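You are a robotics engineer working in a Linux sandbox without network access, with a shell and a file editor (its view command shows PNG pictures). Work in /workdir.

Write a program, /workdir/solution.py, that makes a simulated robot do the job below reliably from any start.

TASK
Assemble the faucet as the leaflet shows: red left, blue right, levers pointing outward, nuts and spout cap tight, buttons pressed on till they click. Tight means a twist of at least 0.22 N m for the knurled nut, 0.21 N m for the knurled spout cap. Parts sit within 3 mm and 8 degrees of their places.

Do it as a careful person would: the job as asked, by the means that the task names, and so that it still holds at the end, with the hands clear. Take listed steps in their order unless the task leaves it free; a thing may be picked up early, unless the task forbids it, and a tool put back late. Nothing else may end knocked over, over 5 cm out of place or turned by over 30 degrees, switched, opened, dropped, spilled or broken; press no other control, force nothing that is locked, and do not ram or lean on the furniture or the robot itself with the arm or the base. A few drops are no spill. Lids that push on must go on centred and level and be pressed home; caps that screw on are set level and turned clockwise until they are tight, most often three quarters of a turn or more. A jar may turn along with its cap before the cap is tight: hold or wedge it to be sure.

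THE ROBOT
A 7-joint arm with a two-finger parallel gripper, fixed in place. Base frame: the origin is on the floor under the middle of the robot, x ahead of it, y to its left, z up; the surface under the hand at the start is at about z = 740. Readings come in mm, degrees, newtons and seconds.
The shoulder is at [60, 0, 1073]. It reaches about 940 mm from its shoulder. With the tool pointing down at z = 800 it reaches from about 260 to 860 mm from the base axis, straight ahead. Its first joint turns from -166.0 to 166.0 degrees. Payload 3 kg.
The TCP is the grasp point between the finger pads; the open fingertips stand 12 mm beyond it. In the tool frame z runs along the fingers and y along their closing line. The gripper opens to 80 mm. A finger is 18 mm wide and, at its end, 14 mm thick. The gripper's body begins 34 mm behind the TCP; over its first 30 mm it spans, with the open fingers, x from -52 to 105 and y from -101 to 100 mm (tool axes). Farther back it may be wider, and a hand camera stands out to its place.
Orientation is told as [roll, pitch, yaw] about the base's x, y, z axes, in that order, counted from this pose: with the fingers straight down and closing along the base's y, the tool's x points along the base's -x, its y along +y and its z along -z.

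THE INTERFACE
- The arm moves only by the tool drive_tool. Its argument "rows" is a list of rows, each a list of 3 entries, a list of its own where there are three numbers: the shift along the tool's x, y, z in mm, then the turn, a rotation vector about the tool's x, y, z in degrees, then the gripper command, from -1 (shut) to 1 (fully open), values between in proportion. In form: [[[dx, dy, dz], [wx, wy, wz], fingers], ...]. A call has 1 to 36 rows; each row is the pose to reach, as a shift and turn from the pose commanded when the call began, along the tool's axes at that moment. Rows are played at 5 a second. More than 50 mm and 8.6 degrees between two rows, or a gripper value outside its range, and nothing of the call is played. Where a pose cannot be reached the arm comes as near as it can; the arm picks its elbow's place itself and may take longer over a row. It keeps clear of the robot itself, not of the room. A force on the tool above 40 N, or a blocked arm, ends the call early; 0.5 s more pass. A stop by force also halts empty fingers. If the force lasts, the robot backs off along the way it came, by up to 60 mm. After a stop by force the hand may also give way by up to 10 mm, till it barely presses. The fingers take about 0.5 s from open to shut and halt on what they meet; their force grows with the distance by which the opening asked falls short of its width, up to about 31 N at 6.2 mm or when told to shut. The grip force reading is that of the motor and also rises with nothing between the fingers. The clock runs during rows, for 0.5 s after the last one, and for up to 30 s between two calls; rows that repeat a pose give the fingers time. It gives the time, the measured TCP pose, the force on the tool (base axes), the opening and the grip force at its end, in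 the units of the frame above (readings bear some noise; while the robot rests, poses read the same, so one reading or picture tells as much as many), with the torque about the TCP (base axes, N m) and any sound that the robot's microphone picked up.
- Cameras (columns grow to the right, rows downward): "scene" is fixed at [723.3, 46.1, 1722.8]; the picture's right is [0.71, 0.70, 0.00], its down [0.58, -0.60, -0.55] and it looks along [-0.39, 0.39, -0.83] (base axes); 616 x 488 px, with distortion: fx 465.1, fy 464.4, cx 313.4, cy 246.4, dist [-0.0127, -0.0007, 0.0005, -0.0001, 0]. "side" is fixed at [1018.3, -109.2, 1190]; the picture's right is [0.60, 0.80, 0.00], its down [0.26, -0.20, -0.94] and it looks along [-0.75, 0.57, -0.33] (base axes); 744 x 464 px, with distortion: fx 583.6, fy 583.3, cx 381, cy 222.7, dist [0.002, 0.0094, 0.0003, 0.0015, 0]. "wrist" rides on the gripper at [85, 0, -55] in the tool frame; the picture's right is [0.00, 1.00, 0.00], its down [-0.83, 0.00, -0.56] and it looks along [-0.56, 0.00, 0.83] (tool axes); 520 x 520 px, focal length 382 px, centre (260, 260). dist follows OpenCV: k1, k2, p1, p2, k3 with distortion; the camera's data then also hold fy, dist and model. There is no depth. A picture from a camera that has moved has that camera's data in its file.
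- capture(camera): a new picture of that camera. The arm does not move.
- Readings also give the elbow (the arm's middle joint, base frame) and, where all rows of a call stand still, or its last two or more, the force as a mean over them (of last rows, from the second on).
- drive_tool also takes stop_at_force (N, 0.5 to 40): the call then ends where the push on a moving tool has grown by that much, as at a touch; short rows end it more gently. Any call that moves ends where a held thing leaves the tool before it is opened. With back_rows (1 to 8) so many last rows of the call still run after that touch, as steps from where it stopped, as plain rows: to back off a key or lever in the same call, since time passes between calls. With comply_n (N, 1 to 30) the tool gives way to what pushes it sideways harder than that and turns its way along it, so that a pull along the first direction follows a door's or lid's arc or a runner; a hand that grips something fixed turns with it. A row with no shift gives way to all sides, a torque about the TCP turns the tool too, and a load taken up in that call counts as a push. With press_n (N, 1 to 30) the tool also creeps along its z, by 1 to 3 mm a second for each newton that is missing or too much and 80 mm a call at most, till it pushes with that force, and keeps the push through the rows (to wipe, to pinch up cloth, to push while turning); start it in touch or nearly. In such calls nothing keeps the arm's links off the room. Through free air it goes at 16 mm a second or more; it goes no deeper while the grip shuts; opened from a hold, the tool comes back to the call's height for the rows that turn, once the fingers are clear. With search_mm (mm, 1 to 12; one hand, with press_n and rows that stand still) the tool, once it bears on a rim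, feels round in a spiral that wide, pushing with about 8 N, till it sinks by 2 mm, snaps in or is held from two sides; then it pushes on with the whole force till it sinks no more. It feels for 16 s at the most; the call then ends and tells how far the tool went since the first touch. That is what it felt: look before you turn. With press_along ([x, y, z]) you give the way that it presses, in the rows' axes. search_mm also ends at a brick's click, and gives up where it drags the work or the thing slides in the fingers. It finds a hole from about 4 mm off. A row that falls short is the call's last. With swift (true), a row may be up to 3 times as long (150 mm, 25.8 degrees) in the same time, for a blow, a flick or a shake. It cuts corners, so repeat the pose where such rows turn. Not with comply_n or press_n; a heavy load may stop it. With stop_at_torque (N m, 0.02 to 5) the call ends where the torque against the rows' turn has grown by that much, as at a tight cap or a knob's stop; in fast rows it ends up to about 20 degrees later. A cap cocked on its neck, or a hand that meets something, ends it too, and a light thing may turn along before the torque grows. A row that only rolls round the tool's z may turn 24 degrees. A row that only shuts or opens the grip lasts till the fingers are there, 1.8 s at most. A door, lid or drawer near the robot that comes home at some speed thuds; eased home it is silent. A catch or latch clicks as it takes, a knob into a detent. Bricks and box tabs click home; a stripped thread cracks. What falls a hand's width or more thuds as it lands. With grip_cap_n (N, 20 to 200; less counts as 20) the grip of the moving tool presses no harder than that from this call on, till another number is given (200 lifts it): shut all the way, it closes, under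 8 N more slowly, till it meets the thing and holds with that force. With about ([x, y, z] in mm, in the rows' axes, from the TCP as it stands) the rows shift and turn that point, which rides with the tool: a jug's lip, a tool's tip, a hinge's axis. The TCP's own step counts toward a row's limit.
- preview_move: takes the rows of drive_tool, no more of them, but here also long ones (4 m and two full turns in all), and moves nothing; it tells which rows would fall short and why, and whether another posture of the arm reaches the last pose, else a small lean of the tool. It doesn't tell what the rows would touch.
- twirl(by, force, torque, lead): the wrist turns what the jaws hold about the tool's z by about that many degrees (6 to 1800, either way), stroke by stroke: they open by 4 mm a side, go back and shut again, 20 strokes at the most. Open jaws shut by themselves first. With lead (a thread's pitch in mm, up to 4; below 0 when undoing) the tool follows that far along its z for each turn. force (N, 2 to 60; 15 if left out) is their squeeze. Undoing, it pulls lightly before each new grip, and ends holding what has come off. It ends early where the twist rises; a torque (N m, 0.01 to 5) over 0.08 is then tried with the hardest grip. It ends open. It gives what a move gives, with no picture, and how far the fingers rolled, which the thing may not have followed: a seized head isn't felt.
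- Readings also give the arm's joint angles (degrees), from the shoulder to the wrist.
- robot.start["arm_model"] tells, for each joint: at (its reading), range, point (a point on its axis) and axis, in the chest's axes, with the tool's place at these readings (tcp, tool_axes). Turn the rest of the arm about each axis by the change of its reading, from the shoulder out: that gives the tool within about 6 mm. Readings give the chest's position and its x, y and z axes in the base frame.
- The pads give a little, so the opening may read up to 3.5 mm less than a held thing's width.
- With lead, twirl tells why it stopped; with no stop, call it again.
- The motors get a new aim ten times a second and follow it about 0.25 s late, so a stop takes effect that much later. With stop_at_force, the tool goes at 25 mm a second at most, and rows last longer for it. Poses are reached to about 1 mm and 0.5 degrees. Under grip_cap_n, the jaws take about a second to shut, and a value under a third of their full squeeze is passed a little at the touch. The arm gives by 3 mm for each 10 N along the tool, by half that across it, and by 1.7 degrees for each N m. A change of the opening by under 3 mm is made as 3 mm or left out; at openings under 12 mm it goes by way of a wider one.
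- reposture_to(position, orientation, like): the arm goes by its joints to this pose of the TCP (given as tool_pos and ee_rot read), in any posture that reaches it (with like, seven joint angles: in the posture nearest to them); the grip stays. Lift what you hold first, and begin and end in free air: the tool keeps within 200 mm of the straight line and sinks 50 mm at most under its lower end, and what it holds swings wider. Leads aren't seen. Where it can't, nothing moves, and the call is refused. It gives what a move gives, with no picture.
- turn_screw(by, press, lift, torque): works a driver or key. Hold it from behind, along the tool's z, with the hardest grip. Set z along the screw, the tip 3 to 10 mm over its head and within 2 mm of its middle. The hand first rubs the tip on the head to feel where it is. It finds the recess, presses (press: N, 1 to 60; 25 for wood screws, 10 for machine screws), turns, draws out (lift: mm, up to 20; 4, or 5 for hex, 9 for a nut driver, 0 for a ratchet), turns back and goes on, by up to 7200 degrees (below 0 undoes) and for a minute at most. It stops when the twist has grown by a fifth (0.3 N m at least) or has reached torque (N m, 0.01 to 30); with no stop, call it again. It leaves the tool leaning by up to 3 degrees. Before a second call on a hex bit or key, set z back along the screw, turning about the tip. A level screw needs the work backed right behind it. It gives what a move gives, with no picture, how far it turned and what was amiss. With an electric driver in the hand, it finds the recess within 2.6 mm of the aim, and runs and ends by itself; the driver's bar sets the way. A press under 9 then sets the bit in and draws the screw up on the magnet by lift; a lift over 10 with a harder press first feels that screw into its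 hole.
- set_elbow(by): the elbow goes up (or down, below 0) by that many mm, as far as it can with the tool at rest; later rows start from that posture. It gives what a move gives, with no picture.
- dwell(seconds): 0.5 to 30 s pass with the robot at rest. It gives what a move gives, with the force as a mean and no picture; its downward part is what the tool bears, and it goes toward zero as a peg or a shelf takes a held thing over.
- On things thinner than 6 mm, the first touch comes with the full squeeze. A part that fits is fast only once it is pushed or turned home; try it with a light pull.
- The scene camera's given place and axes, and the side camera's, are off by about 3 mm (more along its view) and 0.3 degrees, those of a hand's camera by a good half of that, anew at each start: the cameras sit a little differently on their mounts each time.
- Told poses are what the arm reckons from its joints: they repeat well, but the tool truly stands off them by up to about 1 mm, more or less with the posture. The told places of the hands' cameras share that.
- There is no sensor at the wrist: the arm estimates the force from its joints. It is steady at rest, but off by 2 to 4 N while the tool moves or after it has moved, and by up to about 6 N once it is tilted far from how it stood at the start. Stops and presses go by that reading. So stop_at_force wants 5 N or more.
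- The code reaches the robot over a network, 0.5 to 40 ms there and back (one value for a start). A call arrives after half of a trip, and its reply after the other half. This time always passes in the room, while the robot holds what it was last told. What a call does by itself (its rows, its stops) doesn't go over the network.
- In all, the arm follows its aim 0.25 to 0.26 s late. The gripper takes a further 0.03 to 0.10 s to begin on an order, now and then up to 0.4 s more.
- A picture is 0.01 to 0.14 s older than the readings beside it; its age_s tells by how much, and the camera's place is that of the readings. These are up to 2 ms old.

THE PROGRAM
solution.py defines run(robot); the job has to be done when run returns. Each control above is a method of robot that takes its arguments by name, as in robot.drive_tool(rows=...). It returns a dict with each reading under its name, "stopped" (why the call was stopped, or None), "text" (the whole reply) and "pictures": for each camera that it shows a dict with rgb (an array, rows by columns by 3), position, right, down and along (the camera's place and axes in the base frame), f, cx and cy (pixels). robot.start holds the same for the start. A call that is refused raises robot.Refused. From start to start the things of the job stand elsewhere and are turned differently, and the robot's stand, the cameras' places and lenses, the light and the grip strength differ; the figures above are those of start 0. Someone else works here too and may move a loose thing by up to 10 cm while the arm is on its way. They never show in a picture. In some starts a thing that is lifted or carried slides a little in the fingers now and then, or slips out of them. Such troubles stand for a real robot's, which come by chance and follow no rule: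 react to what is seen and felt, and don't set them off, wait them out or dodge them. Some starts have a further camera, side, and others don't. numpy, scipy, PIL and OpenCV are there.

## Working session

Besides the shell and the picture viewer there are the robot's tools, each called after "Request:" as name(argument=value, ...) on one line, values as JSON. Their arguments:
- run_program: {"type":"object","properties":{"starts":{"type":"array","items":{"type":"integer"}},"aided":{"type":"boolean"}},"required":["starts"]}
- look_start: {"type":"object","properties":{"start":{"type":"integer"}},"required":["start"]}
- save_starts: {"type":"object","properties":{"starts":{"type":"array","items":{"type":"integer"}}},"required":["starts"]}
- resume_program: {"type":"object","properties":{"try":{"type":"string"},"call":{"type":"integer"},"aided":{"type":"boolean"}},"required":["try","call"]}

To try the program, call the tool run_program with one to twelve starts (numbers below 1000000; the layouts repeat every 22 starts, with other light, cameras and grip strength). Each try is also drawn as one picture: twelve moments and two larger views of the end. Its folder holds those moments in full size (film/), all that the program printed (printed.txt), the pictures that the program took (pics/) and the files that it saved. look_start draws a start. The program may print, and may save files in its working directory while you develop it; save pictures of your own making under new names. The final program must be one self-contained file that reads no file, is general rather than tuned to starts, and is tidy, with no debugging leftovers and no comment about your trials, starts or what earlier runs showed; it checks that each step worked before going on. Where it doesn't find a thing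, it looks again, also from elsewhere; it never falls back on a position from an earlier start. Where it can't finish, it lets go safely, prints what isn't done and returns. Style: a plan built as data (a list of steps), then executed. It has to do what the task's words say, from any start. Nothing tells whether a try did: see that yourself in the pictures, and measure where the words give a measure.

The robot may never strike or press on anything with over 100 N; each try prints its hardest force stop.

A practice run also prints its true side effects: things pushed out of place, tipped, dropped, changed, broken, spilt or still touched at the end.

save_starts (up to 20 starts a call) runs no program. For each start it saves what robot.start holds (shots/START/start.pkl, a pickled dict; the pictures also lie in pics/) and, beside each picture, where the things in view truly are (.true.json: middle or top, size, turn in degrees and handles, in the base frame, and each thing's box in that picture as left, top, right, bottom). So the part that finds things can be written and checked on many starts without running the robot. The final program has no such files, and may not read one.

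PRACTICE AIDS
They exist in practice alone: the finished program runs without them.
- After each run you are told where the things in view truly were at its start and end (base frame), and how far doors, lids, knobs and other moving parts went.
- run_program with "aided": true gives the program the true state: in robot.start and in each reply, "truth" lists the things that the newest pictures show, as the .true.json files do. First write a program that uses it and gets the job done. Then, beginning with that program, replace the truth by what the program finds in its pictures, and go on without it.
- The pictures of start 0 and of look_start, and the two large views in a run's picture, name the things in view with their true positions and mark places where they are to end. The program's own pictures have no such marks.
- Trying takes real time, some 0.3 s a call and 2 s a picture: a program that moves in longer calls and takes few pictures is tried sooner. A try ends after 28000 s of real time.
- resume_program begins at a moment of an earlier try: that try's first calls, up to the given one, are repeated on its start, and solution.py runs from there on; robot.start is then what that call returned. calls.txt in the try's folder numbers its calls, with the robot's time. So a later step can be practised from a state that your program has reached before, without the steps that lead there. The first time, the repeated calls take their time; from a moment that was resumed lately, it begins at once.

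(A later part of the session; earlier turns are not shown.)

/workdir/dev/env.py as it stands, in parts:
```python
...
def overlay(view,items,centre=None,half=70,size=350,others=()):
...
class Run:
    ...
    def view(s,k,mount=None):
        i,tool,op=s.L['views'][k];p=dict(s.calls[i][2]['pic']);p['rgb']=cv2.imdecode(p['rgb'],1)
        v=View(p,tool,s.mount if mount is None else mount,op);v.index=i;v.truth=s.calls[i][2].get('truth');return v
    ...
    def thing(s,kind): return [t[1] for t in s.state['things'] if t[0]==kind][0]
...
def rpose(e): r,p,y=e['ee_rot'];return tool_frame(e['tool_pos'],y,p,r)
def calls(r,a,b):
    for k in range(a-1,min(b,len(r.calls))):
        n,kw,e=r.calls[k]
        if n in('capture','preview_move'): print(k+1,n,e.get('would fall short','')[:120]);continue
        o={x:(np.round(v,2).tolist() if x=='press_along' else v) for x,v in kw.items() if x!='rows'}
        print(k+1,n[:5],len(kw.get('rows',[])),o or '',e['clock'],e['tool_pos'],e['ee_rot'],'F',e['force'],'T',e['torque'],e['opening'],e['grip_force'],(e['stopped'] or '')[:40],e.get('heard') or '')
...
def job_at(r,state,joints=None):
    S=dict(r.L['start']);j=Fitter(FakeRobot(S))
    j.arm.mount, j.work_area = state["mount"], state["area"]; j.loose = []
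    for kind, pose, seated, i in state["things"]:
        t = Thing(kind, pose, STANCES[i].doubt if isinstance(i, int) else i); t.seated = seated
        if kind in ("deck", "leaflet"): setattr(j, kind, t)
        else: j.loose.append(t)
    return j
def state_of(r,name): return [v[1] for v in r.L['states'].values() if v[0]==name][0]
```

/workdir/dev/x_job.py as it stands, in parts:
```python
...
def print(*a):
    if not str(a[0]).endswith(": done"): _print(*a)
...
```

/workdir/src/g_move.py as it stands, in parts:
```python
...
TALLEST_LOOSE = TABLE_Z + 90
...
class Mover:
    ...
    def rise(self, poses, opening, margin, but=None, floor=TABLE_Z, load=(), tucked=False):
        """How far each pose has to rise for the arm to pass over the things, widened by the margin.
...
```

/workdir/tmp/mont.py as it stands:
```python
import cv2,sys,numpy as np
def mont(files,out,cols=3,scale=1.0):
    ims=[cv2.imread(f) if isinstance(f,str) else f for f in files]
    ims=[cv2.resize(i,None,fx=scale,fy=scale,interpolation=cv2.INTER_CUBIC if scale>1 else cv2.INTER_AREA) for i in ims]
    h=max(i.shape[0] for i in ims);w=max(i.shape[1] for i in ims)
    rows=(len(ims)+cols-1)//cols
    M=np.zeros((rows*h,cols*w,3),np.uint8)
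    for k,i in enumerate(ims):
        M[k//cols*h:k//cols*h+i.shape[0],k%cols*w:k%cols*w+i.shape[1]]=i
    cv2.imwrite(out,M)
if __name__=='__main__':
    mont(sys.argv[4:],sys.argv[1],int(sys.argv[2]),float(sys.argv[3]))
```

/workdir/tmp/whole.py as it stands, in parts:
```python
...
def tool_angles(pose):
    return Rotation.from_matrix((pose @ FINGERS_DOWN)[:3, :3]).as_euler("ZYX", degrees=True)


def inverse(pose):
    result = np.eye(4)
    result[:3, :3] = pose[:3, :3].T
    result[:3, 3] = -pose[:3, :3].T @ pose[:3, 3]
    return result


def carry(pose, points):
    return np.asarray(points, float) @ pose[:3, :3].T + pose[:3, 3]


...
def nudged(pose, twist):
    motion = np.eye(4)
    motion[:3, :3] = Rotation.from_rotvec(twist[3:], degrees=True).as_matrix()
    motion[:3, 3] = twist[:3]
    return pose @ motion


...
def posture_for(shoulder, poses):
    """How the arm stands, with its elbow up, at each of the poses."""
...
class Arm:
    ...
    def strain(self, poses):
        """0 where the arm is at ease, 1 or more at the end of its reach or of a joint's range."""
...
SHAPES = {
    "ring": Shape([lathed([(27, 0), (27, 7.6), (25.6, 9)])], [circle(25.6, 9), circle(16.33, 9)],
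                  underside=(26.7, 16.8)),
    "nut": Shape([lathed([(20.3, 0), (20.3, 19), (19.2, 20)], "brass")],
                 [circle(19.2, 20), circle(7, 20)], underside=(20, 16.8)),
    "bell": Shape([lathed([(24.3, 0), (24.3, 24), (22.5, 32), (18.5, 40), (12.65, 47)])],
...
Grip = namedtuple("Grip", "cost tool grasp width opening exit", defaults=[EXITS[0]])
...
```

Request:
run_program(starts=[79,80,81,83,84,85,87], aided=true)

```text
start 79: the program ran to its end; ended at 1310 s after 773 calls; force stops 0; side effects: none; picture: runs/028_start79/film.png
truly, at the start (base frame, mm): base ring middle [24.0, 736.0, 744.0], turned 1.0 degrees; base ring middle [59.0, 489.0, 744.0], turned 139.0 degrees; base ring middle [-356.0, 519.0, 744.0], turned 102.0 degrees; red cartridge middle [271.0, 748.0, 780.0], turned -135.0 degrees; bell cover middle [-114.0, 465.0, 763.0], turned -118.0 degrees; lever handle middle [60.0, 379.0, 749.0], turned -63.0 degrees; blue cartridge middle [482.0, 349.0, 780.0], turned -28.0 degrees; bell cover middle [-173.0, 718.0, 763.0], turned -3.0 degrees; lever handle middle [-132.0, 637.0, 749.0], turned -148.0 degrees; spout middle [584.0, 547.0, 765.0], turned -136.0 degrees; lift rod middle [345.0, 563.0, 790.0], turned -12.0 degrees; knurled nut middle [-196.0, 425.0, 750.0], turned 45.0 degrees; red button middle [276.0, 403.0, 746.0], turned 101.0 degrees; knurled nut middle [-345.0, 599.0, 750.0], turned -121.0 degrees; blue button middle [434.0, 431.0, 746.0], turned -71.0 degrees; knurled spout cap middle [348.0, 448.0, 750.0], turned 134.0 degrees
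truly, at the end (base frame, mm): base ring middle [100.0, 585.0, 816.0], turned -56.0 degrees; base ring middle [-2.0, 585.0, 816.0], turned -82.0 degrees; base ring middle [202.0, 584.0, 816.0], turned 94.0 degrees; red cartridge middle [-2.0, 585.0, 854.0], turned -1.0 degrees; bell cover middle [-2.0, 585.0, 844.0], turned -158.0 degrees; lever handle middle [224.0, 586.0, 877.0], turned 2.0 degrees; blue cartridge middle [202.0, 585.0, 854.0], turned 0.0 degrees; bell cover middle [202.0, 586.0, 844.0], turned 98.0 degrees; lever handle middle [-24.0, 585.0, 877.0], turned 179.0 degrees; spout middle [99.0, 548.0, 853.0], turned -1.0 degrees; lift rod middle [100.0, 620.0, 835.0], turned 32.0 degrees; knurled nut middle [-2.0, 585.0, 838.0], turned -35.0 degrees; red button middle [-2.0, 585.0, 893.0], turned 22.0 degrees; knurled nut middle [202.0, 585.0, 838.0], turned -12.0 degrees; blue button middle [202.0, 585.0, 893.0], turned -91.0 degrees; knurled spout cap middle [100.0, 585.0, 877.0], turned 33.0 degrees
[167]   in hand ring [-0.2  0.3  2.6] [-0.  -0.2 -0. ]
[327]   wound 1104 [0.54]
[451]   wound 1105 [0.49, 0.37]
[531]   in hand lever [-0.2  0.2  1.2] [-0.  -0.1  0. ]
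   [591] drive: stopped in row 7: it sank and bears again, or is held from t heard=snap pos=[-1.5, 584.8, 903.1] op=17.8
   [718] drive: stopped in row 1: the held thing left the tool; the commande heard=None pos=[345.8, 564.6, 870.9] op=0.0
lift rod: the arm was stopped on its way: stopped in row 1: the held thing left the tool; the commanded pose is now the measured one
[737]   saw rod 0.36 [ 4.6 -4.4 -0.1]
[737]   hunted rod [  0.  -5. -42.] tilt 0.0
[741]   saw rod 0.38 [-0.  -0.3 -0.1]
[772] ALL DONE
real 1141 cpu 98 calls 773 pics 94 MB 285

start 80: the program ran to its end; ended at 1539 s after 830 calls; force stops 0; side effects: none; picture: runs/028_start80/film.png
truly, at the start (base frame, mm): base ring middle [212.0, 509.0, 744.0], turned -46.0 degrees; base ring middle [304.0, 647.0, 744.0], turned -102.0 degrees; base ring middle [102.0, 724.0, 744.0], turned -20.0 degrees; red cartridge middle [626.0, 104.0, 780.0], turned -43.0 degrees; bell cover middle [393.0, 388.0, 763.0], turned 166.0 degrees; lever handle middle [543.0, 486.0, 749.0], turned 59.0 degrees; blue cartridge middle [543.0, 52.0, 780.0], turned 2.0 degrees; bell cover middle [70.0, 531.0, 763.0], turned 140.0 degrees; lever handle middle [150.0, 806.0, 749.0], turned 55.0 degrees; spout middle [746.0, 241.0, 767.0], turned -6.0 degrees; lift rod middle [654.0, 192.0, 790.0], turned -23.0 degrees; knurled nut middle [288.0, 440.0, 750.0], turned -35.0 degrees; red button middle [415.0, 317.0, 746.0], turned -128.0 degrees; knurled nut middle [205.0, 682.0, 750.0], turned 104.0 degrees; blue button middle [454.0, 221.0, 746.0], turned 17.0 degrees; knurled spout cap middle [543.0, 177.0, 750.0], turned -71.0 degrees
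truly, at the end (base frame, mm): base ring middle [484.0, 414.0, 816.0], turned -122.0 degrees; base ring middle [412.0, 486.0, 816.0], turned 113.0 degrees; base ring middle [556.0, 342.0, 816.0], turned 145.0 degrees; red cartridge middle [413.0, 486.0, 854.0], turned -45.0 degrees; bell cover middle [413.0, 486.0, 844.0], turned -90.0 degrees; lever handle middle [397.0, 502.0, 877.0], turned 136.0 degrees; blue cartridge middle [556.0, 342.0, 854.0], turned -45.0 degrees; bell cover middle [556.0, 341.0, 844.0], turned -34.0 degrees; lever handle middle [573.0, 326.0, 877.0], turned -45.0 degrees; spout middle [457.0, 389.0, 853.0], turned -47.0 degrees; lift rod middle [509.0, 438.0, 835.0], turned -51.0 degrees; knurled nut middle [412.0, 486.0, 838.0], turned -160.0 degrees; red button middle [413.0, 486.0, 893.0], turned 168.0 degrees; knurled nut middle [556.0, 342.0, 838.0], turned 19.0 degrees; blue button middle [556.0, 342.0, 893.0], turned -68.0 degrees; knurled spout cap middle [484.0, 414.0, 877.0], turned 174.0 degrees
[334]   wound 1101 [0.61]
[443]   wound 1111 [0.61]
[522]   saw lever 0.0 [0. 0. 0.]
left lever: the lever is gone from under the hand
[544]   saw lever 0.06 [0. 0. 0.]
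[544]   hunted lever [ 2. 81.  0.] tilt 0.0
[761]   in hand cap [ 0.3  0.1 -1.2] [-0.  0. -0.]
[808]   in hand rod [ 0. -0.  0.] [-0.   2.2 -0. ]
[829] ALL DONE
real 1346 cpu 179 calls 830 pics 101 MB 281

start 81: the program ran to its end; ended at 399 s after 286 calls; force stops 8, the hardest at 43 N; side effects: none; picture: runs/028_start81/film.png
truly, at the start (base frame, mm): base ring middle [177.0, 726.0, 744.0], turned 53.0 degrees; base ring middle [291.0, 275.0, 744.0], turned -58.0 degrees; base ring middle [161.0, 461.0, 744.0], turned 122.0 degrees; red cartridge middle [501.0, 218.0, 780.0], turned -109.0 degrees; bell cover middle [378.0, 540.0, 763.0], turned -110.0 degrees; lever handle middle [216.0, 324.0, 749.0], turned 71.0 degrees; blue cartridge middle [676.0, 321.0, 780.0], turned 80.0 degrees; bell cover middle [550.0, 402.0, 763.0], turned -169.0 degrees; lever handle middle [304.0, 491.0, 749.0], turned 149.0 degrees; spout middle [608.0, 60.0, 766.0], turned 131.0 degrees; lift rod middle [665.0, 139.0, 790.0], turned -45.0 degrees; knurled nut middle [324.0, 371.0, 750.0], turned -79.0 degrees; red button middle [433.0, 193.0, 746.0], turned -78.0 degrees; knurled nut middle [237.0, 613.0, 750.0], turned -122.0 degrees; blue button middle [609.0, -38.0, 746.0], turned 69.0 degrees; knurled spout cap middle [682.0, -25.0, 750.0], turned 154.0 degrees
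truly, at the end (base frame, mm): base ring middle [557.0, 271.0, 816.0], turned -141.0 degrees; base ring middle [412.0, 414.0, 816.0], turned -154.0 degrees; base ring middle [484.0, 343.0, 816.0], turned 37.0 degrees; red cartridge middle [412.0, 416.0, 854.0], turned -45.0 degrees; bell cover middle [378.0, 540.0, 763.0], turned -110.0 degrees; lever handle middle [216.0, 324.0, 749.0], turned 71.0 degrees; blue cartridge middle [557.0, 271.0, 854.0], turned 135.0 degrees; bell cover middle [550.0, 402.0, 763.0], turned -169.0 degrees; lever handle middle [304.0, 491.0, 749.0], turned 149.0 degrees; spout middle [608.0, 60.0, 766.0], turned 131.0 degrees; lift rod middle [665.0, 139.0, 790.0], turned -45.0 degrees; knurled nut middle [324.0, 371.0, 750.0], turned -79.0 degrees; red button middle [433.0, 193.0, 746.0], turned -78.0 degrees; knurled nut middle [237.0, 613.0, 750.0], turned -122.0 degrees; blue button middle [609.0, -38.0, 746.0], turned 69.0 degrees; knurled spout cap middle [682.0, -25.0, 750.0], turned 154.0 degrees
imit at 40 N (the readings are from after the stop); the commanded pose is now the measured one
   [241] drive: stopped in row 22: the force on the tool passed its limit at heard=None pos=[325.8, 373.6, 821.9] op=79.7
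left nut: the arm was stopped on its way: stopped in row 22: the force on the tool passed its limit at 43 N (the readings are from after the stop); the commanded pose is now the measured one
   [248] drive: stopped in row 22: the force on the tool passed its limit at heard=None pos=[325.1, 371.5, 824.8] op=79.8
left nut: the arm was stopped on its way: stopped in row 22: the force on the tool passed its limit at 40 N (the readings are from after the stop); the commanded pose is now the measured one
   [255] drive: stopped in row 22: the force on the tool passed its limit at heard=None pos=[325.6, 371.9, 825.7] op=79.9
left nut: the arm was stopped on its way: stopped in row 22: the force on the tool passed its limit at 40 N (the readings are from after the stop); the commanded pose is now the measured one
   [262] drive: stopped in row 22: the force on the tool passed its limit at heard=None pos=[324.9, 371.7, 823.1] op=79.9
left nut: the arm was stopped on its way: stopped in row 22: the force on the tool passed its limit at 40 N (the readings are from after the stop); the commanded pose is now the measured one
   [269] drive: stopped in row 22: the force on the tool passed its limit at heard=None pos=[324.7, 370.7, 823.7] op=79.9
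left nut: the arm was stopped on its way: stopped in row 22: the force on the tool passed its limit at 40 N (the readings are from after the stop); the commanded pose is now the measured one
   [276] drive: stopped in row 22: the force on the tool passed its limit at heard=None pos=[325.4, 371.9, 825.6] op=79.9
left nut: the arm was stopped on its way: stopped in row 22: the force on the tool passed its limit at 40 N (the readings are from after the stop); the commanded pose is now the measured one
   [283] drive: stopped in row 22: the force on the tool passed its limit at heard=None pos=[324.6, 371.7, 823.1] op=79.9
left nut: the arm was stopped on its way: stopped in row 22: the force on the tool passed its limit at 40 N (the readings are from after the stop); the commanded pose is now the measured one
Stopped: 8 attempts failed. Not done: left nut, right nut, left bell cover, right bell cover, left lever, right lever, red button, blue button, spout, spout cap, lift rod.
real 358 cpu 51 calls 286 pics 49 MB 278

start 83: the program ran to its end; ended at 622 s after 333 calls; force stops 0; side effects: none; picture: runs/028_start83/film.png
truly, at the start (base frame, mm): base ring middle [365.0, 45.0, 744.0], turned 79.0 degrees; base ring middle [570.0, 79.0, 744.0], turned 138.0 degrees; base ring middle [366.0, 151.0, 744.0], turned -118.0 degrees; red cartridge middle [699.0, -223.0, 780.0], turned -153.0 degrees; bell cover middle [460.0, 165.0, 763.0], turned 85.0 degrees; lever handle middle [519.0, -109.0, 749.0], turned -99.0 degrees; blue cartridge middle [765.0, -419.0, 780.0], turned 76.0 degrees; bell cover middle [725.0, 42.0, 763.0], turned 15.0 degrees; lever handle middle [736.0, 172.0, 749.0], turned -20.0 degrees; spout middle [581.0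, -535.0, 777.0], turned -88.0 degrees; lift rod middle [566.0, -437.0, 790.0], turned -88.0 degrees; knurled nut middle [356.0, -27.0, 750.0], turned -92.0 degrees; red button middle [346.0, -341.0, 746.0], turned 31.0 degrees; knurled nut middle [594.0, 236.0, 750.0], turned 6.0 degrees; blue button middle [439.0, -401.0, 746.0], turned 78.0 degrees; knurled spout cap middle [428.0, -583.0, 750.0], turned 63.0 degrees
truly, at the end (base frame, mm): base ring middle [585.0, -150.0, 816.0], turned 41.0 degrees; base ring middle [585.0, -49.0, 816.0], turned -3.0 degrees; base ring middle [585.0, -252.0, 816.0], turned 149.0 degrees; red cartridge middle [585.0, -48.0, 854.0], turned -90.0 degrees; bell cover middle [460.0, 165.0, 763.0], turned 85.0 degrees; lever handle middle [519.0, -109.0, 749.0], turned -99.0 degrees; blue cartridge middle [712.0, -362.0, 750.0], turned -138.0 degrees; bell cover middle [725.0, 42.0, 763.0], turned 15.0 degrees; lever handle middle [736.0, 172.0, 749.0], turned -20.0 degrees; spout middle [581.0, -535.0, 777.0], turned -88.0 degrees; lift rod middle [566.0, -437.0, 790.0], turned -88.0 degrees; knurled nut middle [356.0, -27.0, 750.0], turned -92.0 degrees; red button middle [346.0, -341.0, 746.0], turned 31.0 degrees; knurled nut middle [594.0, 236.0, 750.0], turned 6.0 degrees; blue button middle [439.0, -401.0, 746.0], turned 78.0 degrees; knurled spout cap middle [428.0, -583.0, 750.0], turned 63.0 degrees
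[154]   saw ring 0.03 [0. 0. 0.]
right base ring: the ring is gone from under the hand
[172]   hunted ring [-20. -47.  -0.] tilt 0.0
[219]   in hand red cartridge [-0.3 -0.1  3.7] [-0.   0.1 -0. ]
   [245] drive: stopped in row 20: the held thing left the tool; the command heard=thud pos=[660.7, -321.0, 891.9] op=0.0
blue cartridge: the arm was stopped on its way: stopped in row 20: the held thing left the tool; the commanded pose is now the measured one
[268]   hunted blue cartridge [ 24. -12. -91.] tilt 91.0
blue cartridge: there is no way to take the blue cartridge
blue cartridge: there is no way to take the blue cartridge
blue cartridge: there is no way to take the blue cartridge
blue cartridge: there is no way to take the blue cartridge
blue cartridge: there is no way to take the blue cartridge
blue cartridge: there is no way to take the blue cartridge
blue cartridge: there is no way to take the blue cartridge
Stopped: 8 attempts failed. Not done: blue cartridge, left nut, right nut, left bell cover, right bell cover, left lever, right lever, red button, blue button, spout, spout cap, lift rod.
real 732 cpu 328 calls 333 pics 64 MB 281

start 84: the program ran to its end; ended at 1278 s after 781 calls; force stops 0; side effects: none; picture: runs/028_start84/film.png
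truly, at the start (base frame, mm): base ring middle [549.0, 474.0, 744.0], turned 57.0 degrees; base ring middle [392.0, 476.0, 744.0], turned -56.0 degrees; base ring middle [454.0, 372.0, 744.0], turned -121.0 degrees; red cartridge middle [454.0, -169.0, 780.0], turned 97.0 degrees; bell cover middle [498.0, 279.0, 763.0], turned 92.0 degrees; lever handle middle [409.0, 168.0, 749.0], turned -144.0 degrees; blue cartridge middle [424.0, -407.0, 780.0], turned -18.0 degrees; bell cover middle [672.0, 27.0, 763.0], turned -164.0 degrees; lever handle middle [637.0, 387.0, 749.0], turned 131.0 degrees; spout middle [509.0, -318.0, 765.0], turned -155.0 degrees; lift rod middle [633.0, -251.0, 790.0], turned -100.0 degrees; knurled nut middle [515.0, 146.0, 750.0], turned 121.0 degrees; red button middle [347.0, -166.0, 746.0], turned -127.0 degrees; knurled nut middle [593.0, 281.0, 750.0], turned 9.0 degrees; blue button middle [418.0, -297.0, 746.0], turned 162.0 degrees; knurled spout cap middle [497.0, -448.0, 750.0], turned 159.0 degrees
truly, at the end (base frame, mm): base ring middle [585.0, 0.0, 816.0], turned 86.0 degrees; base ring middle [585.0, -103.0, 816.0], turned -116.0 degrees; base ring middle [585.0, 102.0, 816.0], turned 110.0 degrees; red cartridge middle [585.0, 102.0, 854.0], turned -90.0 degrees; bell cover middle [585.0, -102.0, 844.0], turned 11.0 degrees; lever handle middle [585.0, 124.0, 877.0], turned 90.0 degrees; blue cartridge middle [585.0, -102.0, 854.0], turned -90.0 degrees; bell cover middle [585.0, 102.0, 844.0], turned 166.0 degrees; lever handle middle [585.0, -125.0, 877.0], turned -90.0 degrees; spout middle [548.0, 0.0, 853.0], turned -90.0 degrees; lift rod middle [620.0, 0.0, 835.0], turned -96.0 degrees; knurled nut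 middle [585.0, 102.0, 838.0], turned -107.0 degrees; red button middle [585.0, 102.0, 893.0], turned -146.0 degrees; knurled nut middle [585.0, -102.0, 838.0], turned -130.0 degrees; blue button middle [585.0, -102.0, 893.0], turned 92.0 degrees; knurled spout cap middle [585.0, 0.0, 877.0], turned 136.0 degrees
[332]   wound 1106 [0.52]
[433]   wound 1104 [0.39, 0.27]
   [544] drive: stopped in row 9: the held thing left the tool; the commande heard=thud pos=[634.8, 254.5, 863.5] op=0.0
right lever: the arm was stopped on its way: stopped in row 9: the held thing left the tool; the commanded pose is now the measured one
[567]   saw lever 0.37 [-0.6 -0.1 -0.6]
[567]   hunted lever [   2.   60. -109.] tilt 0.0
[780] ALL DONE
real 1144 cpu 139 calls 781 pics 94 MB 275

start 85: the program ran to its end; ended at 438 s after 269 calls; force stops 1, the hardest at 40 N; side effects: none; picture: runs/028_start85/film.png
truly, at the start (base frame, mm): base ring middle [395.0, 242.0, 744.0], turned -5.0 degrees; base ring middle [282.0, 810.0, 744.0], turned 116.0 degrees; base ring middle [282.0, 634.0, 744.0], turned -104.0 degrees; red cartridge middle [747.0, 336.0, 780.0], turned 74.0 degrees; bell cover middle [511.0, 231.0, 763.0], turned -60.0 degrees; lever handle middle [491.0, 564.0, 749.0], turned 126.0 degrees; blue cartridge middle [540.0, 119.0, 780.0], turned -41.0 degrees; bell cover middle [391.0, 663.0, 763.0], turned 130.0 degrees; lever handle middle [105.0, 527.0, 749.0], turned 111.0 degrees; spout middle [766.0, 55.0, 777.0], turned -47.0 degrees; lift rod middle [691.0, 120.0, 790.0], turned -47.0 degrees; knurled nut middle [292.0, 426.0, 750.0], turned 37.0 degrees; red button middle [487.0, 109.0, 746.0], turned 79.0 degrees; knurled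 nut middle [151.0, 444.0, 750.0], turned 8.0 degrees; blue button middle [598.0, -23.0, 746.0], turned 125.0 degrees; knurled spout cap middle [631.0, 38.0, 750.0], turned -98.0 degrees
truly, at the end (base frame, mm): base ring middle [447.0, 451.0, 816.0], turned -80.0 degrees; base ring middle [400.0, 522.0, 748.0], turned -15.0 degrees; base ring middle [519.0, 378.0, 816.0], turned -121.0 degrees; red cartridge middle [747.0, 336.0, 780.0], turned 74.0 degrees; bell cover middle [511.0, 231.0, 763.0], turned -60.0 degrees; lever handle middle [491.0, 564.0, 749.0], turned 126.0 degrees; blue cartridge middle [540.0, 119.0, 780.0], turned -41.0 degrees; bell cover middle [391.0, 663.0, 763.0], turned 130.0 degrees; lever handle middle [105.0, 527.0, 749.0], turned 111.0 degrees; spout middle [766.0, 55.0, 777.0], turned -47.0 degrees; lift rod middle [691.0, 120.0, 790.0], turned -47.0 degrees; knurled nut middle [292.0, 426.0, 750.0], turned 37.0 degrees; red button middle [487.0, 109.0, 746.0], turned 79.0 degrees; knurled nut middle [151.0, 444.0, 750.0], turned 8.0 degrees; blue button middle [598.0, -23.0, 746.0], turned 125.0 degrees; knurled spout cap middle [631.0, 38.0, 750.0], turned -98.0 degrees
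   [166] drive: stopped in row 5: the held thing left the tool; the commande heard=thud pos=[413.6, 505.5, 869.9] op=0.0
right base ring: the arm was stopped on its way: stopped in row 5: the held thing left the tool; the commanded pose is now the measured one
[190]   hunted ring [ -14.   12. -103.] tilt 173.0
right base ring: there is no way to take the ring
right base ring: there is no way to take the ring
right base ring: there is no way to take the ring
right base ring: there is no way to take the ring
right base ring: there is no way to take the ring
right base ring: there is no way to take the ring
[258]   saw ring 0.57 [ 2.  -2.3 -1. ]
   [265] drive: stopped in row 1: the force on the tool passed its limit at  heard=None pos=[398.2, 525.8, 759.8] op=62.9
right base ring: the fingers stand at 63 mm, so they do not hold the ring
Stopped: 8 attempts failed. Not done: right base ring, red cartridge, blue cartridge, left nut, right nut, left bell cover, right bell cover, left lever, right lever, red button, blue button, spout, spout cap, lift rod.
real 454 cpu 147 calls 269 pics 51 MB 279

start 87: the program ran to its end; ended at 1388 s after 845 calls; force stops 0; side effects: none; picture: runs/028_start87/film.png
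truly, at the start (base frame, mm): base ring middle [431.0, 147.0, 744.0], turned 133.0 degrees; base ring middle [451.0, 529.0, 744.0], turned 103.0 degrees; base ring middle [205.0, 331.0, 744.0], turned -141.0 degrees; red cartridge middle [714.0, -93.0, 780.0], turned 60.0 degrees; bell cover middle [533.0, 438.0, 763.0], turned 104.0 degrees; lever handle middle [211.0, 707.0, 749.0], turned -172.0 degrees; blue cartridge middle [660.0, 13.0, 780.0], turned 138.0 degrees; bell cover middle [312.0, 597.0, 763.0], turned 66.0 degrees; lever handle middle [48.0, 475.0, 749.0], turned -110.0 degrees; spout middle [811.0, 57.0, 777.0], turned -54.0 degrees; lift rod middle [744.0, 130.0, 790.0], turned -54.0 degrees; knurled nut middle [320.0, 320.0, 750.0], turned -76.0 degrees; red button middle [498.0, 128.0, 746.0], turned 25.0 degrees; knurled nut middle [177.0, 404.0, 750.0], turned 138.0 degrees; blue button middle [607.0, -12.0, 746.0], turned -127.0 degrees; knurled spout cap middle [626.0, -144.0, 750.0], turned 113.0 degrees
truly, at the end (base frame, mm): base ring middle [520.0, 308.0, 816.0], turned 137.0 degrees; base ring middle [448.0, 380.0, 816.0], turned 28.0 degrees; base ring middle [592.0, 235.0, 816.0], turned 124.0 degrees; red cartridge middle [448.0, 379.0, 854.0], turned 135.0 degrees; bell cover middle [448.0, 380.0, 844.0], turned 29.0 degrees; lever handle middle [432.0, 395.0, 877.0], turned 135.0 degrees; blue cartridge middle [592.0, 235.0, 854.0], turned 135.0 degrees; bell cover middle [592.0, 236.0, 844.0], turned 21.0 degrees; lever handle middle [608.0, 220.0, 877.0], turned -45.0 degrees; spout middle [493.0, 282.0, 853.0], turned -46.0 degrees; lift rod middle [546.0, 333.0, 835.0], turned 124.0 degrees; knurled nut middle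 [448.0, 380.0, 838.0], turned 178.0 degrees; red button middle [448.0, 379.0, 893.0], turned -69.0 degrees; knurled nut middle [592.0, 236.0, 838.0], turned -13.0 degrees; blue button middle [592.0, 235.0, 893.0], turned 178.0 degrees; knurled spout cap middle [520.0, 308.0, 877.0], turned 10.0 degrees
[324]   wound 1106 [0.63]
[426]   wound 1119 [0.29, 0.94]
   [515] drive: stopped in row 8: it sank and bears again, or is held from t heard=None pos=[447.9, 378.6, 883.7] op=26.1
[726]   in hand rod [0. 0. 0.] [ 0.  -2.3  0. ]
lift rod: the rod sticks 69 mm above its seat
[777]   in hand rod [0. 0. 0.] [-0.   8.3 -0. ]
[806]   hunted rod [-1. 10.  1.] tilt 86.0
[844] ALL DONE
real 1223 cpu 115 calls 845 pics 98 MB 278
```

View /workdir/runs/028_start81/film.png

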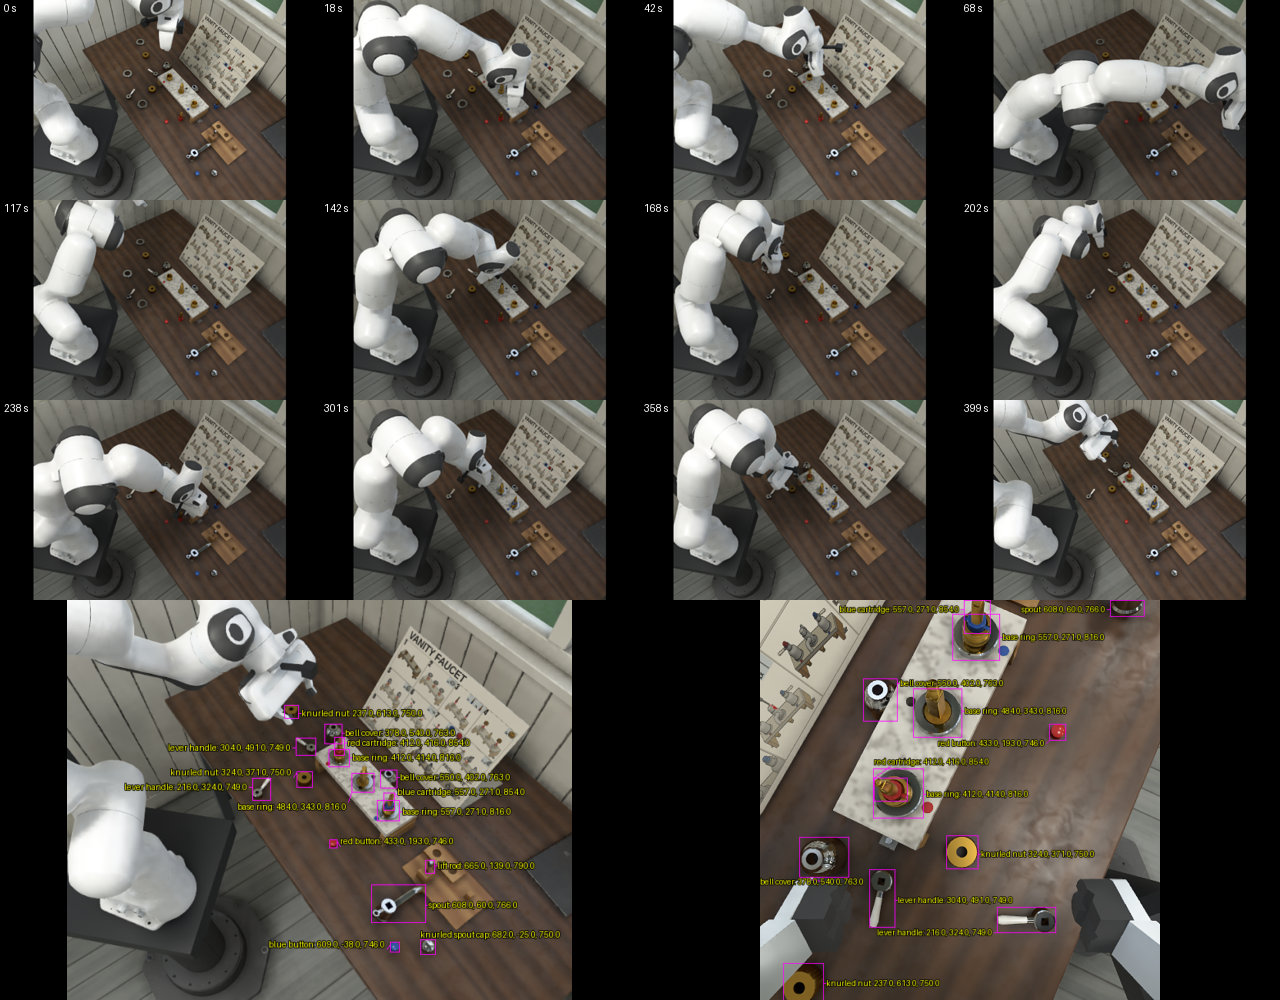

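```bash
cd /workdir/dev; cat > q.py <<'E'
from env import *
r=Run('028_start81')
calls(r,222,243)
for k in range(225,243): print(k+1,r.calls[k][2].get('joint angles'),r.calls[k][2].get('elbow'))
j=job_at(r,r.state)
print(j.deck.pose)
for t in j.loose: print(t.kind,t.middle.round())
E
OMP_NUM_THREADS=1 python3 q.py
```

```text
222 drive 3  290.7 [557.5, 270.1, 883.2] [0.2, -0.1, 134.7] F [-2.2, -1.7, 0.8] T [-0.02, -0.28, 0.11] 16.5 0.0  
223 drive 3  291.8 [556.7, 269.6, 923.0] [0.1, 0.0, 134.7] F [1.0, -1.8, 0.3] T [0.08, 0.14, 0.01] 16.5 0.2  
224 preview_move 
225 drive 7  293.8 [554.5, 273.5, 952.4] [-0.1, 0.0, 120.0] F [-1.4, -0.1, -1.1] T [0.03, -0.18, -0.05] 16.5 0.1  
226 drive 3  295.3 [554.6, 273.5, 952.4] [-0.1, 0.0, 120.0] F [-1.4, -0.1, -1.1] T [0.03, -0.18, -0.05] 79.9 0.0  
227 dwell 0 {'seconds': 0.5} 296.3 [554.6, 273.5, 952.4] [-0.1, 0.0, 120.0] F [-1.5, -0.1, -1.1] T [0.04, -0.19, -0.05] 79.9 0.1  
228 capture 
229 preview_move 
230 drive 14  300.5 [326.0, 373.8, 833.4] [-0.1, 10.6, 60.2] F [-3.4, -1.7, 0.4] T [0.08, -0.36, 0.18] 79.9 0.0  
231 dwell 0 {'seconds': 0.5} 301.5 [326.1, 373.8, 833.5] [-0.1, 10.5, 60.2] F [-3.4, -1.6, 0.4] T [0.07, -0.37, 0.17] 79.9 0.1  
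232 capture 
233 preview_move 
234 drive 22  307.4 [325.4, 372.9, 824.6] [-0.4, 50.0, 159.8] F [-0.3, -1.0, -1.5] T [-0.03, -0.24, 0.31] 79.9 0.0 stopped in row 22: the force on the tool 
235 drive 2  308.4 [325.6, 372.6, 864.2] [-0.2, 50.0, 159.9] F [-1.3, 0.0, -0.7] T [-0.01, -0.26, 0.13] 79.9 0.0  
236 preview_move 
237 drive 21  313.1 [325.6, 375.1, 834.3] [-0.4, 10.2, 59.7] F [-0.8, -0.9, 1.6] T [-0.09, -0.15, 0.12] 79.9 0.0  
238 dwell 0 {'seconds': 0.5} 314.1 [326.0, 374.9, 834.4] [-0.4, 10.1, 59.7] F [-0.6, -0.8, 1.9] T [-0.11, -0.11, 0.09] 79.9 0.0  
239 capture 
240 preview_move 
241 drive 22  320.2 [325.8, 373.6, 821.9] [-2.4, 35.4, 158.6] F [-0.9, -1.3, 3.8] T [0.06, -0.28, 0.19] 79.7 0.1 stopped in row 22: the force on the tool 
242 drive 2  321.2 [325.6, 372.9, 861.8] [-1.9, 35.3, 158.9] F [-0.4, -1.0, 0.3] T [0.08, -0.12, 0.08] 79.9 0.1  
243 preview_move 
226 [-29.1, 22.4, 60.4, 121.6, -25.6, 49.8, -73.5] [232.9, -14.0, 1350.0]
227 [-29.1, 22.4, 60.4, 121.6, -25.6, 49.8, -73.5] [232.9, -14.0, 1350.0]
228 None None
229 None None
230 [3.1, 23.7, 49.2, 136.5, -29.5, 42.5, 15.8] [233.0, 72.0, 1340.9]
231 [3.1, 23.7, 49.2, 136.5, -29.5, 42.4, 15.7] [233.0, 72.0, 1340.9]
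232 None None
233 None None
234 [21.0, 28.4, 47.7, 138.4, -86.5, 70.4, -24.5] [223.8, 128.0, 1325.1]
235 [17.8, 20.5, 51.4, 140.4, -80.6, 67.5, -29.5] [191.2, 109.8, 1350.9]
236 None None
237 [4.0, 23.2, 48.5, 136.6, -29.1, 41.9, 16.2] [229.9, 74.1, 1342.0]
238 [3.9, 23.1, 48.5, 136.7, -29.1, 41.8, 16.1] [229.9, 74.1, 1342.0]
239 None None
240 None None
241 [12.3, 24.6, 49.2, 140.5, -82.7, 52.9, -30.7] [222.9, 99.2, 1337.9]
242 [8.5, 16.2, 53.7, 142.5, -73.9, 50.0, -37.7] [184.0, 86.0, 1363.1]
243 None None
[[  0.71   0.71   0.   484.56]
 [ -0.71   0.71  -0.   342.54]
 [ -0.     0.     1.   812.21]
 [  0.     0.     0.     1.  ]]
nut [325. 371. 750.]
nut [238. 612. 750.]
ring [178. 726. 745.]
ring [161. 461. 745.]
ring [291. 275. 745.]
bell [379. 539. 764.]
bell [550. 402. 764.]
red cartridge [501. 218. 780.]
blue cartridge [677. 321. 780.]
red button [433. 193. 746.]
blue button [608. -38. 746.]
spout [607.  59. 764.]
lever [216. 324. 749.]
lever [304. 491. 749.]
cap [681. -26. 750.]
tray [721. 133. 763.]
rod [663. 139. 790.]
```

```bash
cd /workdir/dev; cat > q.py <<'E'
from env import *
r=Run('028_start81')
j=job_at(r,state_of(r,'left nut'))
for c in (234,241):
    n,kw,e=r.calls[c-1]
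    prev=[x[2] for x in r.calls[:c-1] if 'tool_pos' in x[2]][-1]
    P=rpose(prev)
    poses=np.array([nudged(P,np.append(a,b)) for a,b,_ in kw['rows']])
    for p in poses[-8:]:
        post=posture_for(j.arm.shoulder,p[None])
        print(p[:3,3].round(),tool_angles(p).round(),'rise',j.rise(p[None],80,3).round(),j.rise(p[None],80,22,None,TALLEST_LOOSE).round(),'wrist',post.wrist.round(),'strain',j.arm.strain(p[None]).round(2))
    print(e['text'][:600])
    print(carry(inverse(j.deck.pose),e['tool_pos']))
m=[m for m in r.L['marks'] if m[0]=='pick' and m[2]=='nut'][0]
for g in m[3]: g=Grip(*g);print(round(g.cost,2),g.tool[:3,3].round(),tool_angles(g.tool).round(),g.exit)
E
OMP_NUM_THREADS=1 python3 q.py; ls ../runs/028_start81/film ../runs/028_start81/pics | head -40
```

```text
[325. 372. 872.] [137.  41.  -0.] rise [-45.] [-27.] wrist [[ 231.  390. 1076.]] strain [0.]
[325. 372. 857.] [142.  43.  -0.] rise [-30.] [-12.] wrist [[ 225.  386. 1058.]] strain [0.]
[325. 371. 857.] [148.  45.  -0.] rise [-30.] [-12.] wrist [[ 217.  380. 1055.]] strain [0.02]
[324. 371. 857.] [154.  48.  -0.] rise [-30.] [-12.] wrist [[ 211.  373. 1051.]] strain [0.06]
[324. 371. 857.] [160.  50.   0.] rise [-30.] [-12.] wrist [[ 205.  365. 1047.]] strain [0.13]
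[324. 371. 857.] [160.  50.   0.] rise [-30.] [-12.] wrist [[ 205.  365. 1047.]] strain [0.13]
[324. 371. 830.] [160.  50.  -0.] rise [-3.] [15.] wrist [[ 208.  369. 1022.]] strain [0.16]
[324. 371. 802.] [160.  50.  -0.] rise [25.] [43.] wrist [[211. 373. 997.]] strain [0.19]
clock: 307.4
tool_pos: [325.4, 372.9, 824.6]
ee_rot: [-0.4, 50.0, 159.8]
force: [-0.3, -1.0, -1.5]
torque: [-0.03, -0.24, 0.31]
opening: 79.9
grip_force: 0.0
joint angles: [21.0, 28.4, 47.7, 138.4, -86.5, 70.4, -24.5]
elbow: [223.8, 128.0, 1325.1]
joints allow a turn about the tool's z of: [140.0, -180.0]
chest position: [-0.3, -0.2, 1072.9]
chest axes: [[1.0, 0.0, 0.0001], [0.0, 1.0, 0.0], [-0.0001, 0.0, 1.0]]
stops so far: 1, the hardest at 40 N
stopped in row 22: the force on the tool passed its limit at 40 N (the readings are from after the stop); the commanded pose is now the measured one
[-133.93  -91.21   12.39]
[325. 372. 874.] [136.  29.  -0.] rise [-47.] [-29.] wrist [[ 251.  359. 1086.]] strain [0.]
[325. 372. 868.] [142.  31.  -0.] rise [-41.] [-23.] wrist [[ 247.  354. 1078.]] strain [0.]
[324. 371. 857.] [148.  32.  -0.] rise [-30.] [-12.] wrist [[ 245.  349. 1066.]] strain [0.]
[324. 371. 857.] [154.  34.  -0.] rise [-30.] [-12.] wrist [[ 243.  343. 1065.]] strain [0.01]
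[324. 371. 857.] [160.  35.   0.] rise [-32.] [-12.] wrist [[ 241.  336. 1063.]] strain [0.04]
[324. 371. 857.] [160.  35.   0.] rise [-32.] [-12.] wrist [[ 241.  336. 1063.]] strain [0.04]
[324. 371. 830.] [160.  35.   0.] rise [-5.] [15.] wrist [[ 246.  340. 1038.]] strain [0.08]
[324. 371. 802.] [160.  35.   0.] rise [22.] [43.] wrist [[ 251.  344. 1013.]] strain [0.13]
clock: 320.2
tool_pos: [325.8, 373.6, 821.9]
ee_rot: [-2.4, 35.4, 158.6]
force: [-0.9, -1.3, 3.8]
torque: [0.06, -0.28, 0.19]
opening: 79.7
grip_force: 0.1
joint angles: [12.3, 24.6, 49.2, 140.5, -82.7, 52.9, -30.7]
elbow: [222.9, 99.2, 1337.9]
joints allow a turn about the tool's z of: [150.0, -170.0]
chest position: [-0.2, -0.3, 1072.9]
chest axes: [[1.0, 0.0, 0.0], [0.0, 1.0, 0.0001], [0.0, -0.0001, 1.0]]
stops so far: 2, the hardest at 43 N
stopped in row 22: the force on the tool passed its limit at 43 N (the readings are from after the stop); the commanded pose is now the measured one
[-134.14  -90.43    9.69]
2.51 [324. 371. 760.] [160.  50.   0.] (0, 0, 0)
2.8 [321. 372. 760.] [160.  35.   0.] (0, 0, 0)
3.08 [324. 371. 760.] [170.  40.   0.] (0, 0, 0)
3.13 [322. 368. 760.] [ 50. -10.  -0.] (0, 0, 0)
3.2 [324. 371. 760.] [170.  50.   0.] (0, 0, 0)
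3.29 [324. 371. 760.] [170.  30.   0.] (0, 0, 0)
3.31 [322. 369. 760.] [ 40. -10.   0.] (0, 0, 0)
3.69 [324. 371. 760.] [180.  40.   0.] (0, 0, 0)
../runs/028_start81/film:
00_0s.png
01_18s.png
02_42s.png
03_68s.png
04_117s.png
05_142s.png
06_168s.png
07_202s.png
08_238s.png
09_301s.png
10_358s.png
11_399s.png

../runs/028_start81/pics:
000_scene.json
000_scene.png
000_side.json
000_side.png
000_wrist.json
000_wrist.png
004_wrist.json
004_wrist.png
005_scene.json
005_scene.png
010_wrist.json
010_wrist.png
014_wrist.json
014_wrist.png
019_wrist.json
019_wrist.png
023_wrist.json
023_wrist.png
028_wrist.json
028_wrist.png
032_wrist.json
032_wrist.png
037_wrist.json
037_wrist.png
041_wrist.json
```

```bash
cd /workdir/dev; cat > q.py <<'E'
from env import *
ims=[]
for name,kind,tn in (('028_start83','blue cartridge','blue cartridge'),('028_start85','ring','base ring')):
    r=Run(name)
    ms=[m for m in r.L['marks'] if m[0]=='recognise' and m[2]==kind]
    m=ms[-2];print(m[1],m[4],m[5]);print(carry(inverse(r.thing('deck')),m[4][:3,3]))
    ks=[k for k,v in enumerate(r.L['views']) if v[0]<m[1]]
    for k in ks[-2:]+ks[-9:-8]:
        v=r.view(k);ims.append(overlay(v,[(SHAPES[kind],m[4])],carry(m[4],SHAPES[kind].middle),170,400))
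    print([o for o in v.truth if o['name']==tn])
mont(ims,'/workdir/tmp/m.png',3)
E
OMP_NUM_THREADS=1 python3 q.py
```

```text
321 [[   0.56    0.49    0.66  685.38]
 [   0.5     0.44   -0.75 -332.27]
 [  -0.66    0.75    0.01  750.06]
 [   0.      0.      0.      1.  ]] 0.47894370003128206
[181.8  100.41 -62.18]
[{'name': 'blue cartridge', 'centre': [712.0, -362.0, 750.0], 'size': [20.0, 30.0, 80.0], 'yaw': -138.0, 'tilt': 90, 'foot_top_z': [733.0, 767.0]}]
253 [[ -0.11   0.99  -0.   400.27]
 [  0.99   0.11  -0.07 521.44]
 [ -0.07  -0.01  -1.   751.75]
 [  0.     0.     0.     1.  ]] 0.7633191998524883
[-186.27   16.23  -60.55]
[{'name': 'base ring', 'centre': [447.0, 451.0, 816.0], 'size': [54.0, 54.0, 9.0], 'yaw': -80.0, 'tilt': 0, 'foot_top_z': [812.0, 821.0]}, {'name': 'base ring', 'centre': [400.0, 521.0, 748.0], 'size': [54.0, 54.0, 9.0], 'yaw': -15.0, 'tilt': 7, 'foot_top_z': [739.0, 756.0]}, {'name': 'base ring', 'centre': [519.0, 378.0, 816.0], 'size': [54.0, 54.0, 9.0], 'yaw': -121.0, 'tilt': 0, 'foot_top_z': [812.0, 821.0]}]
```

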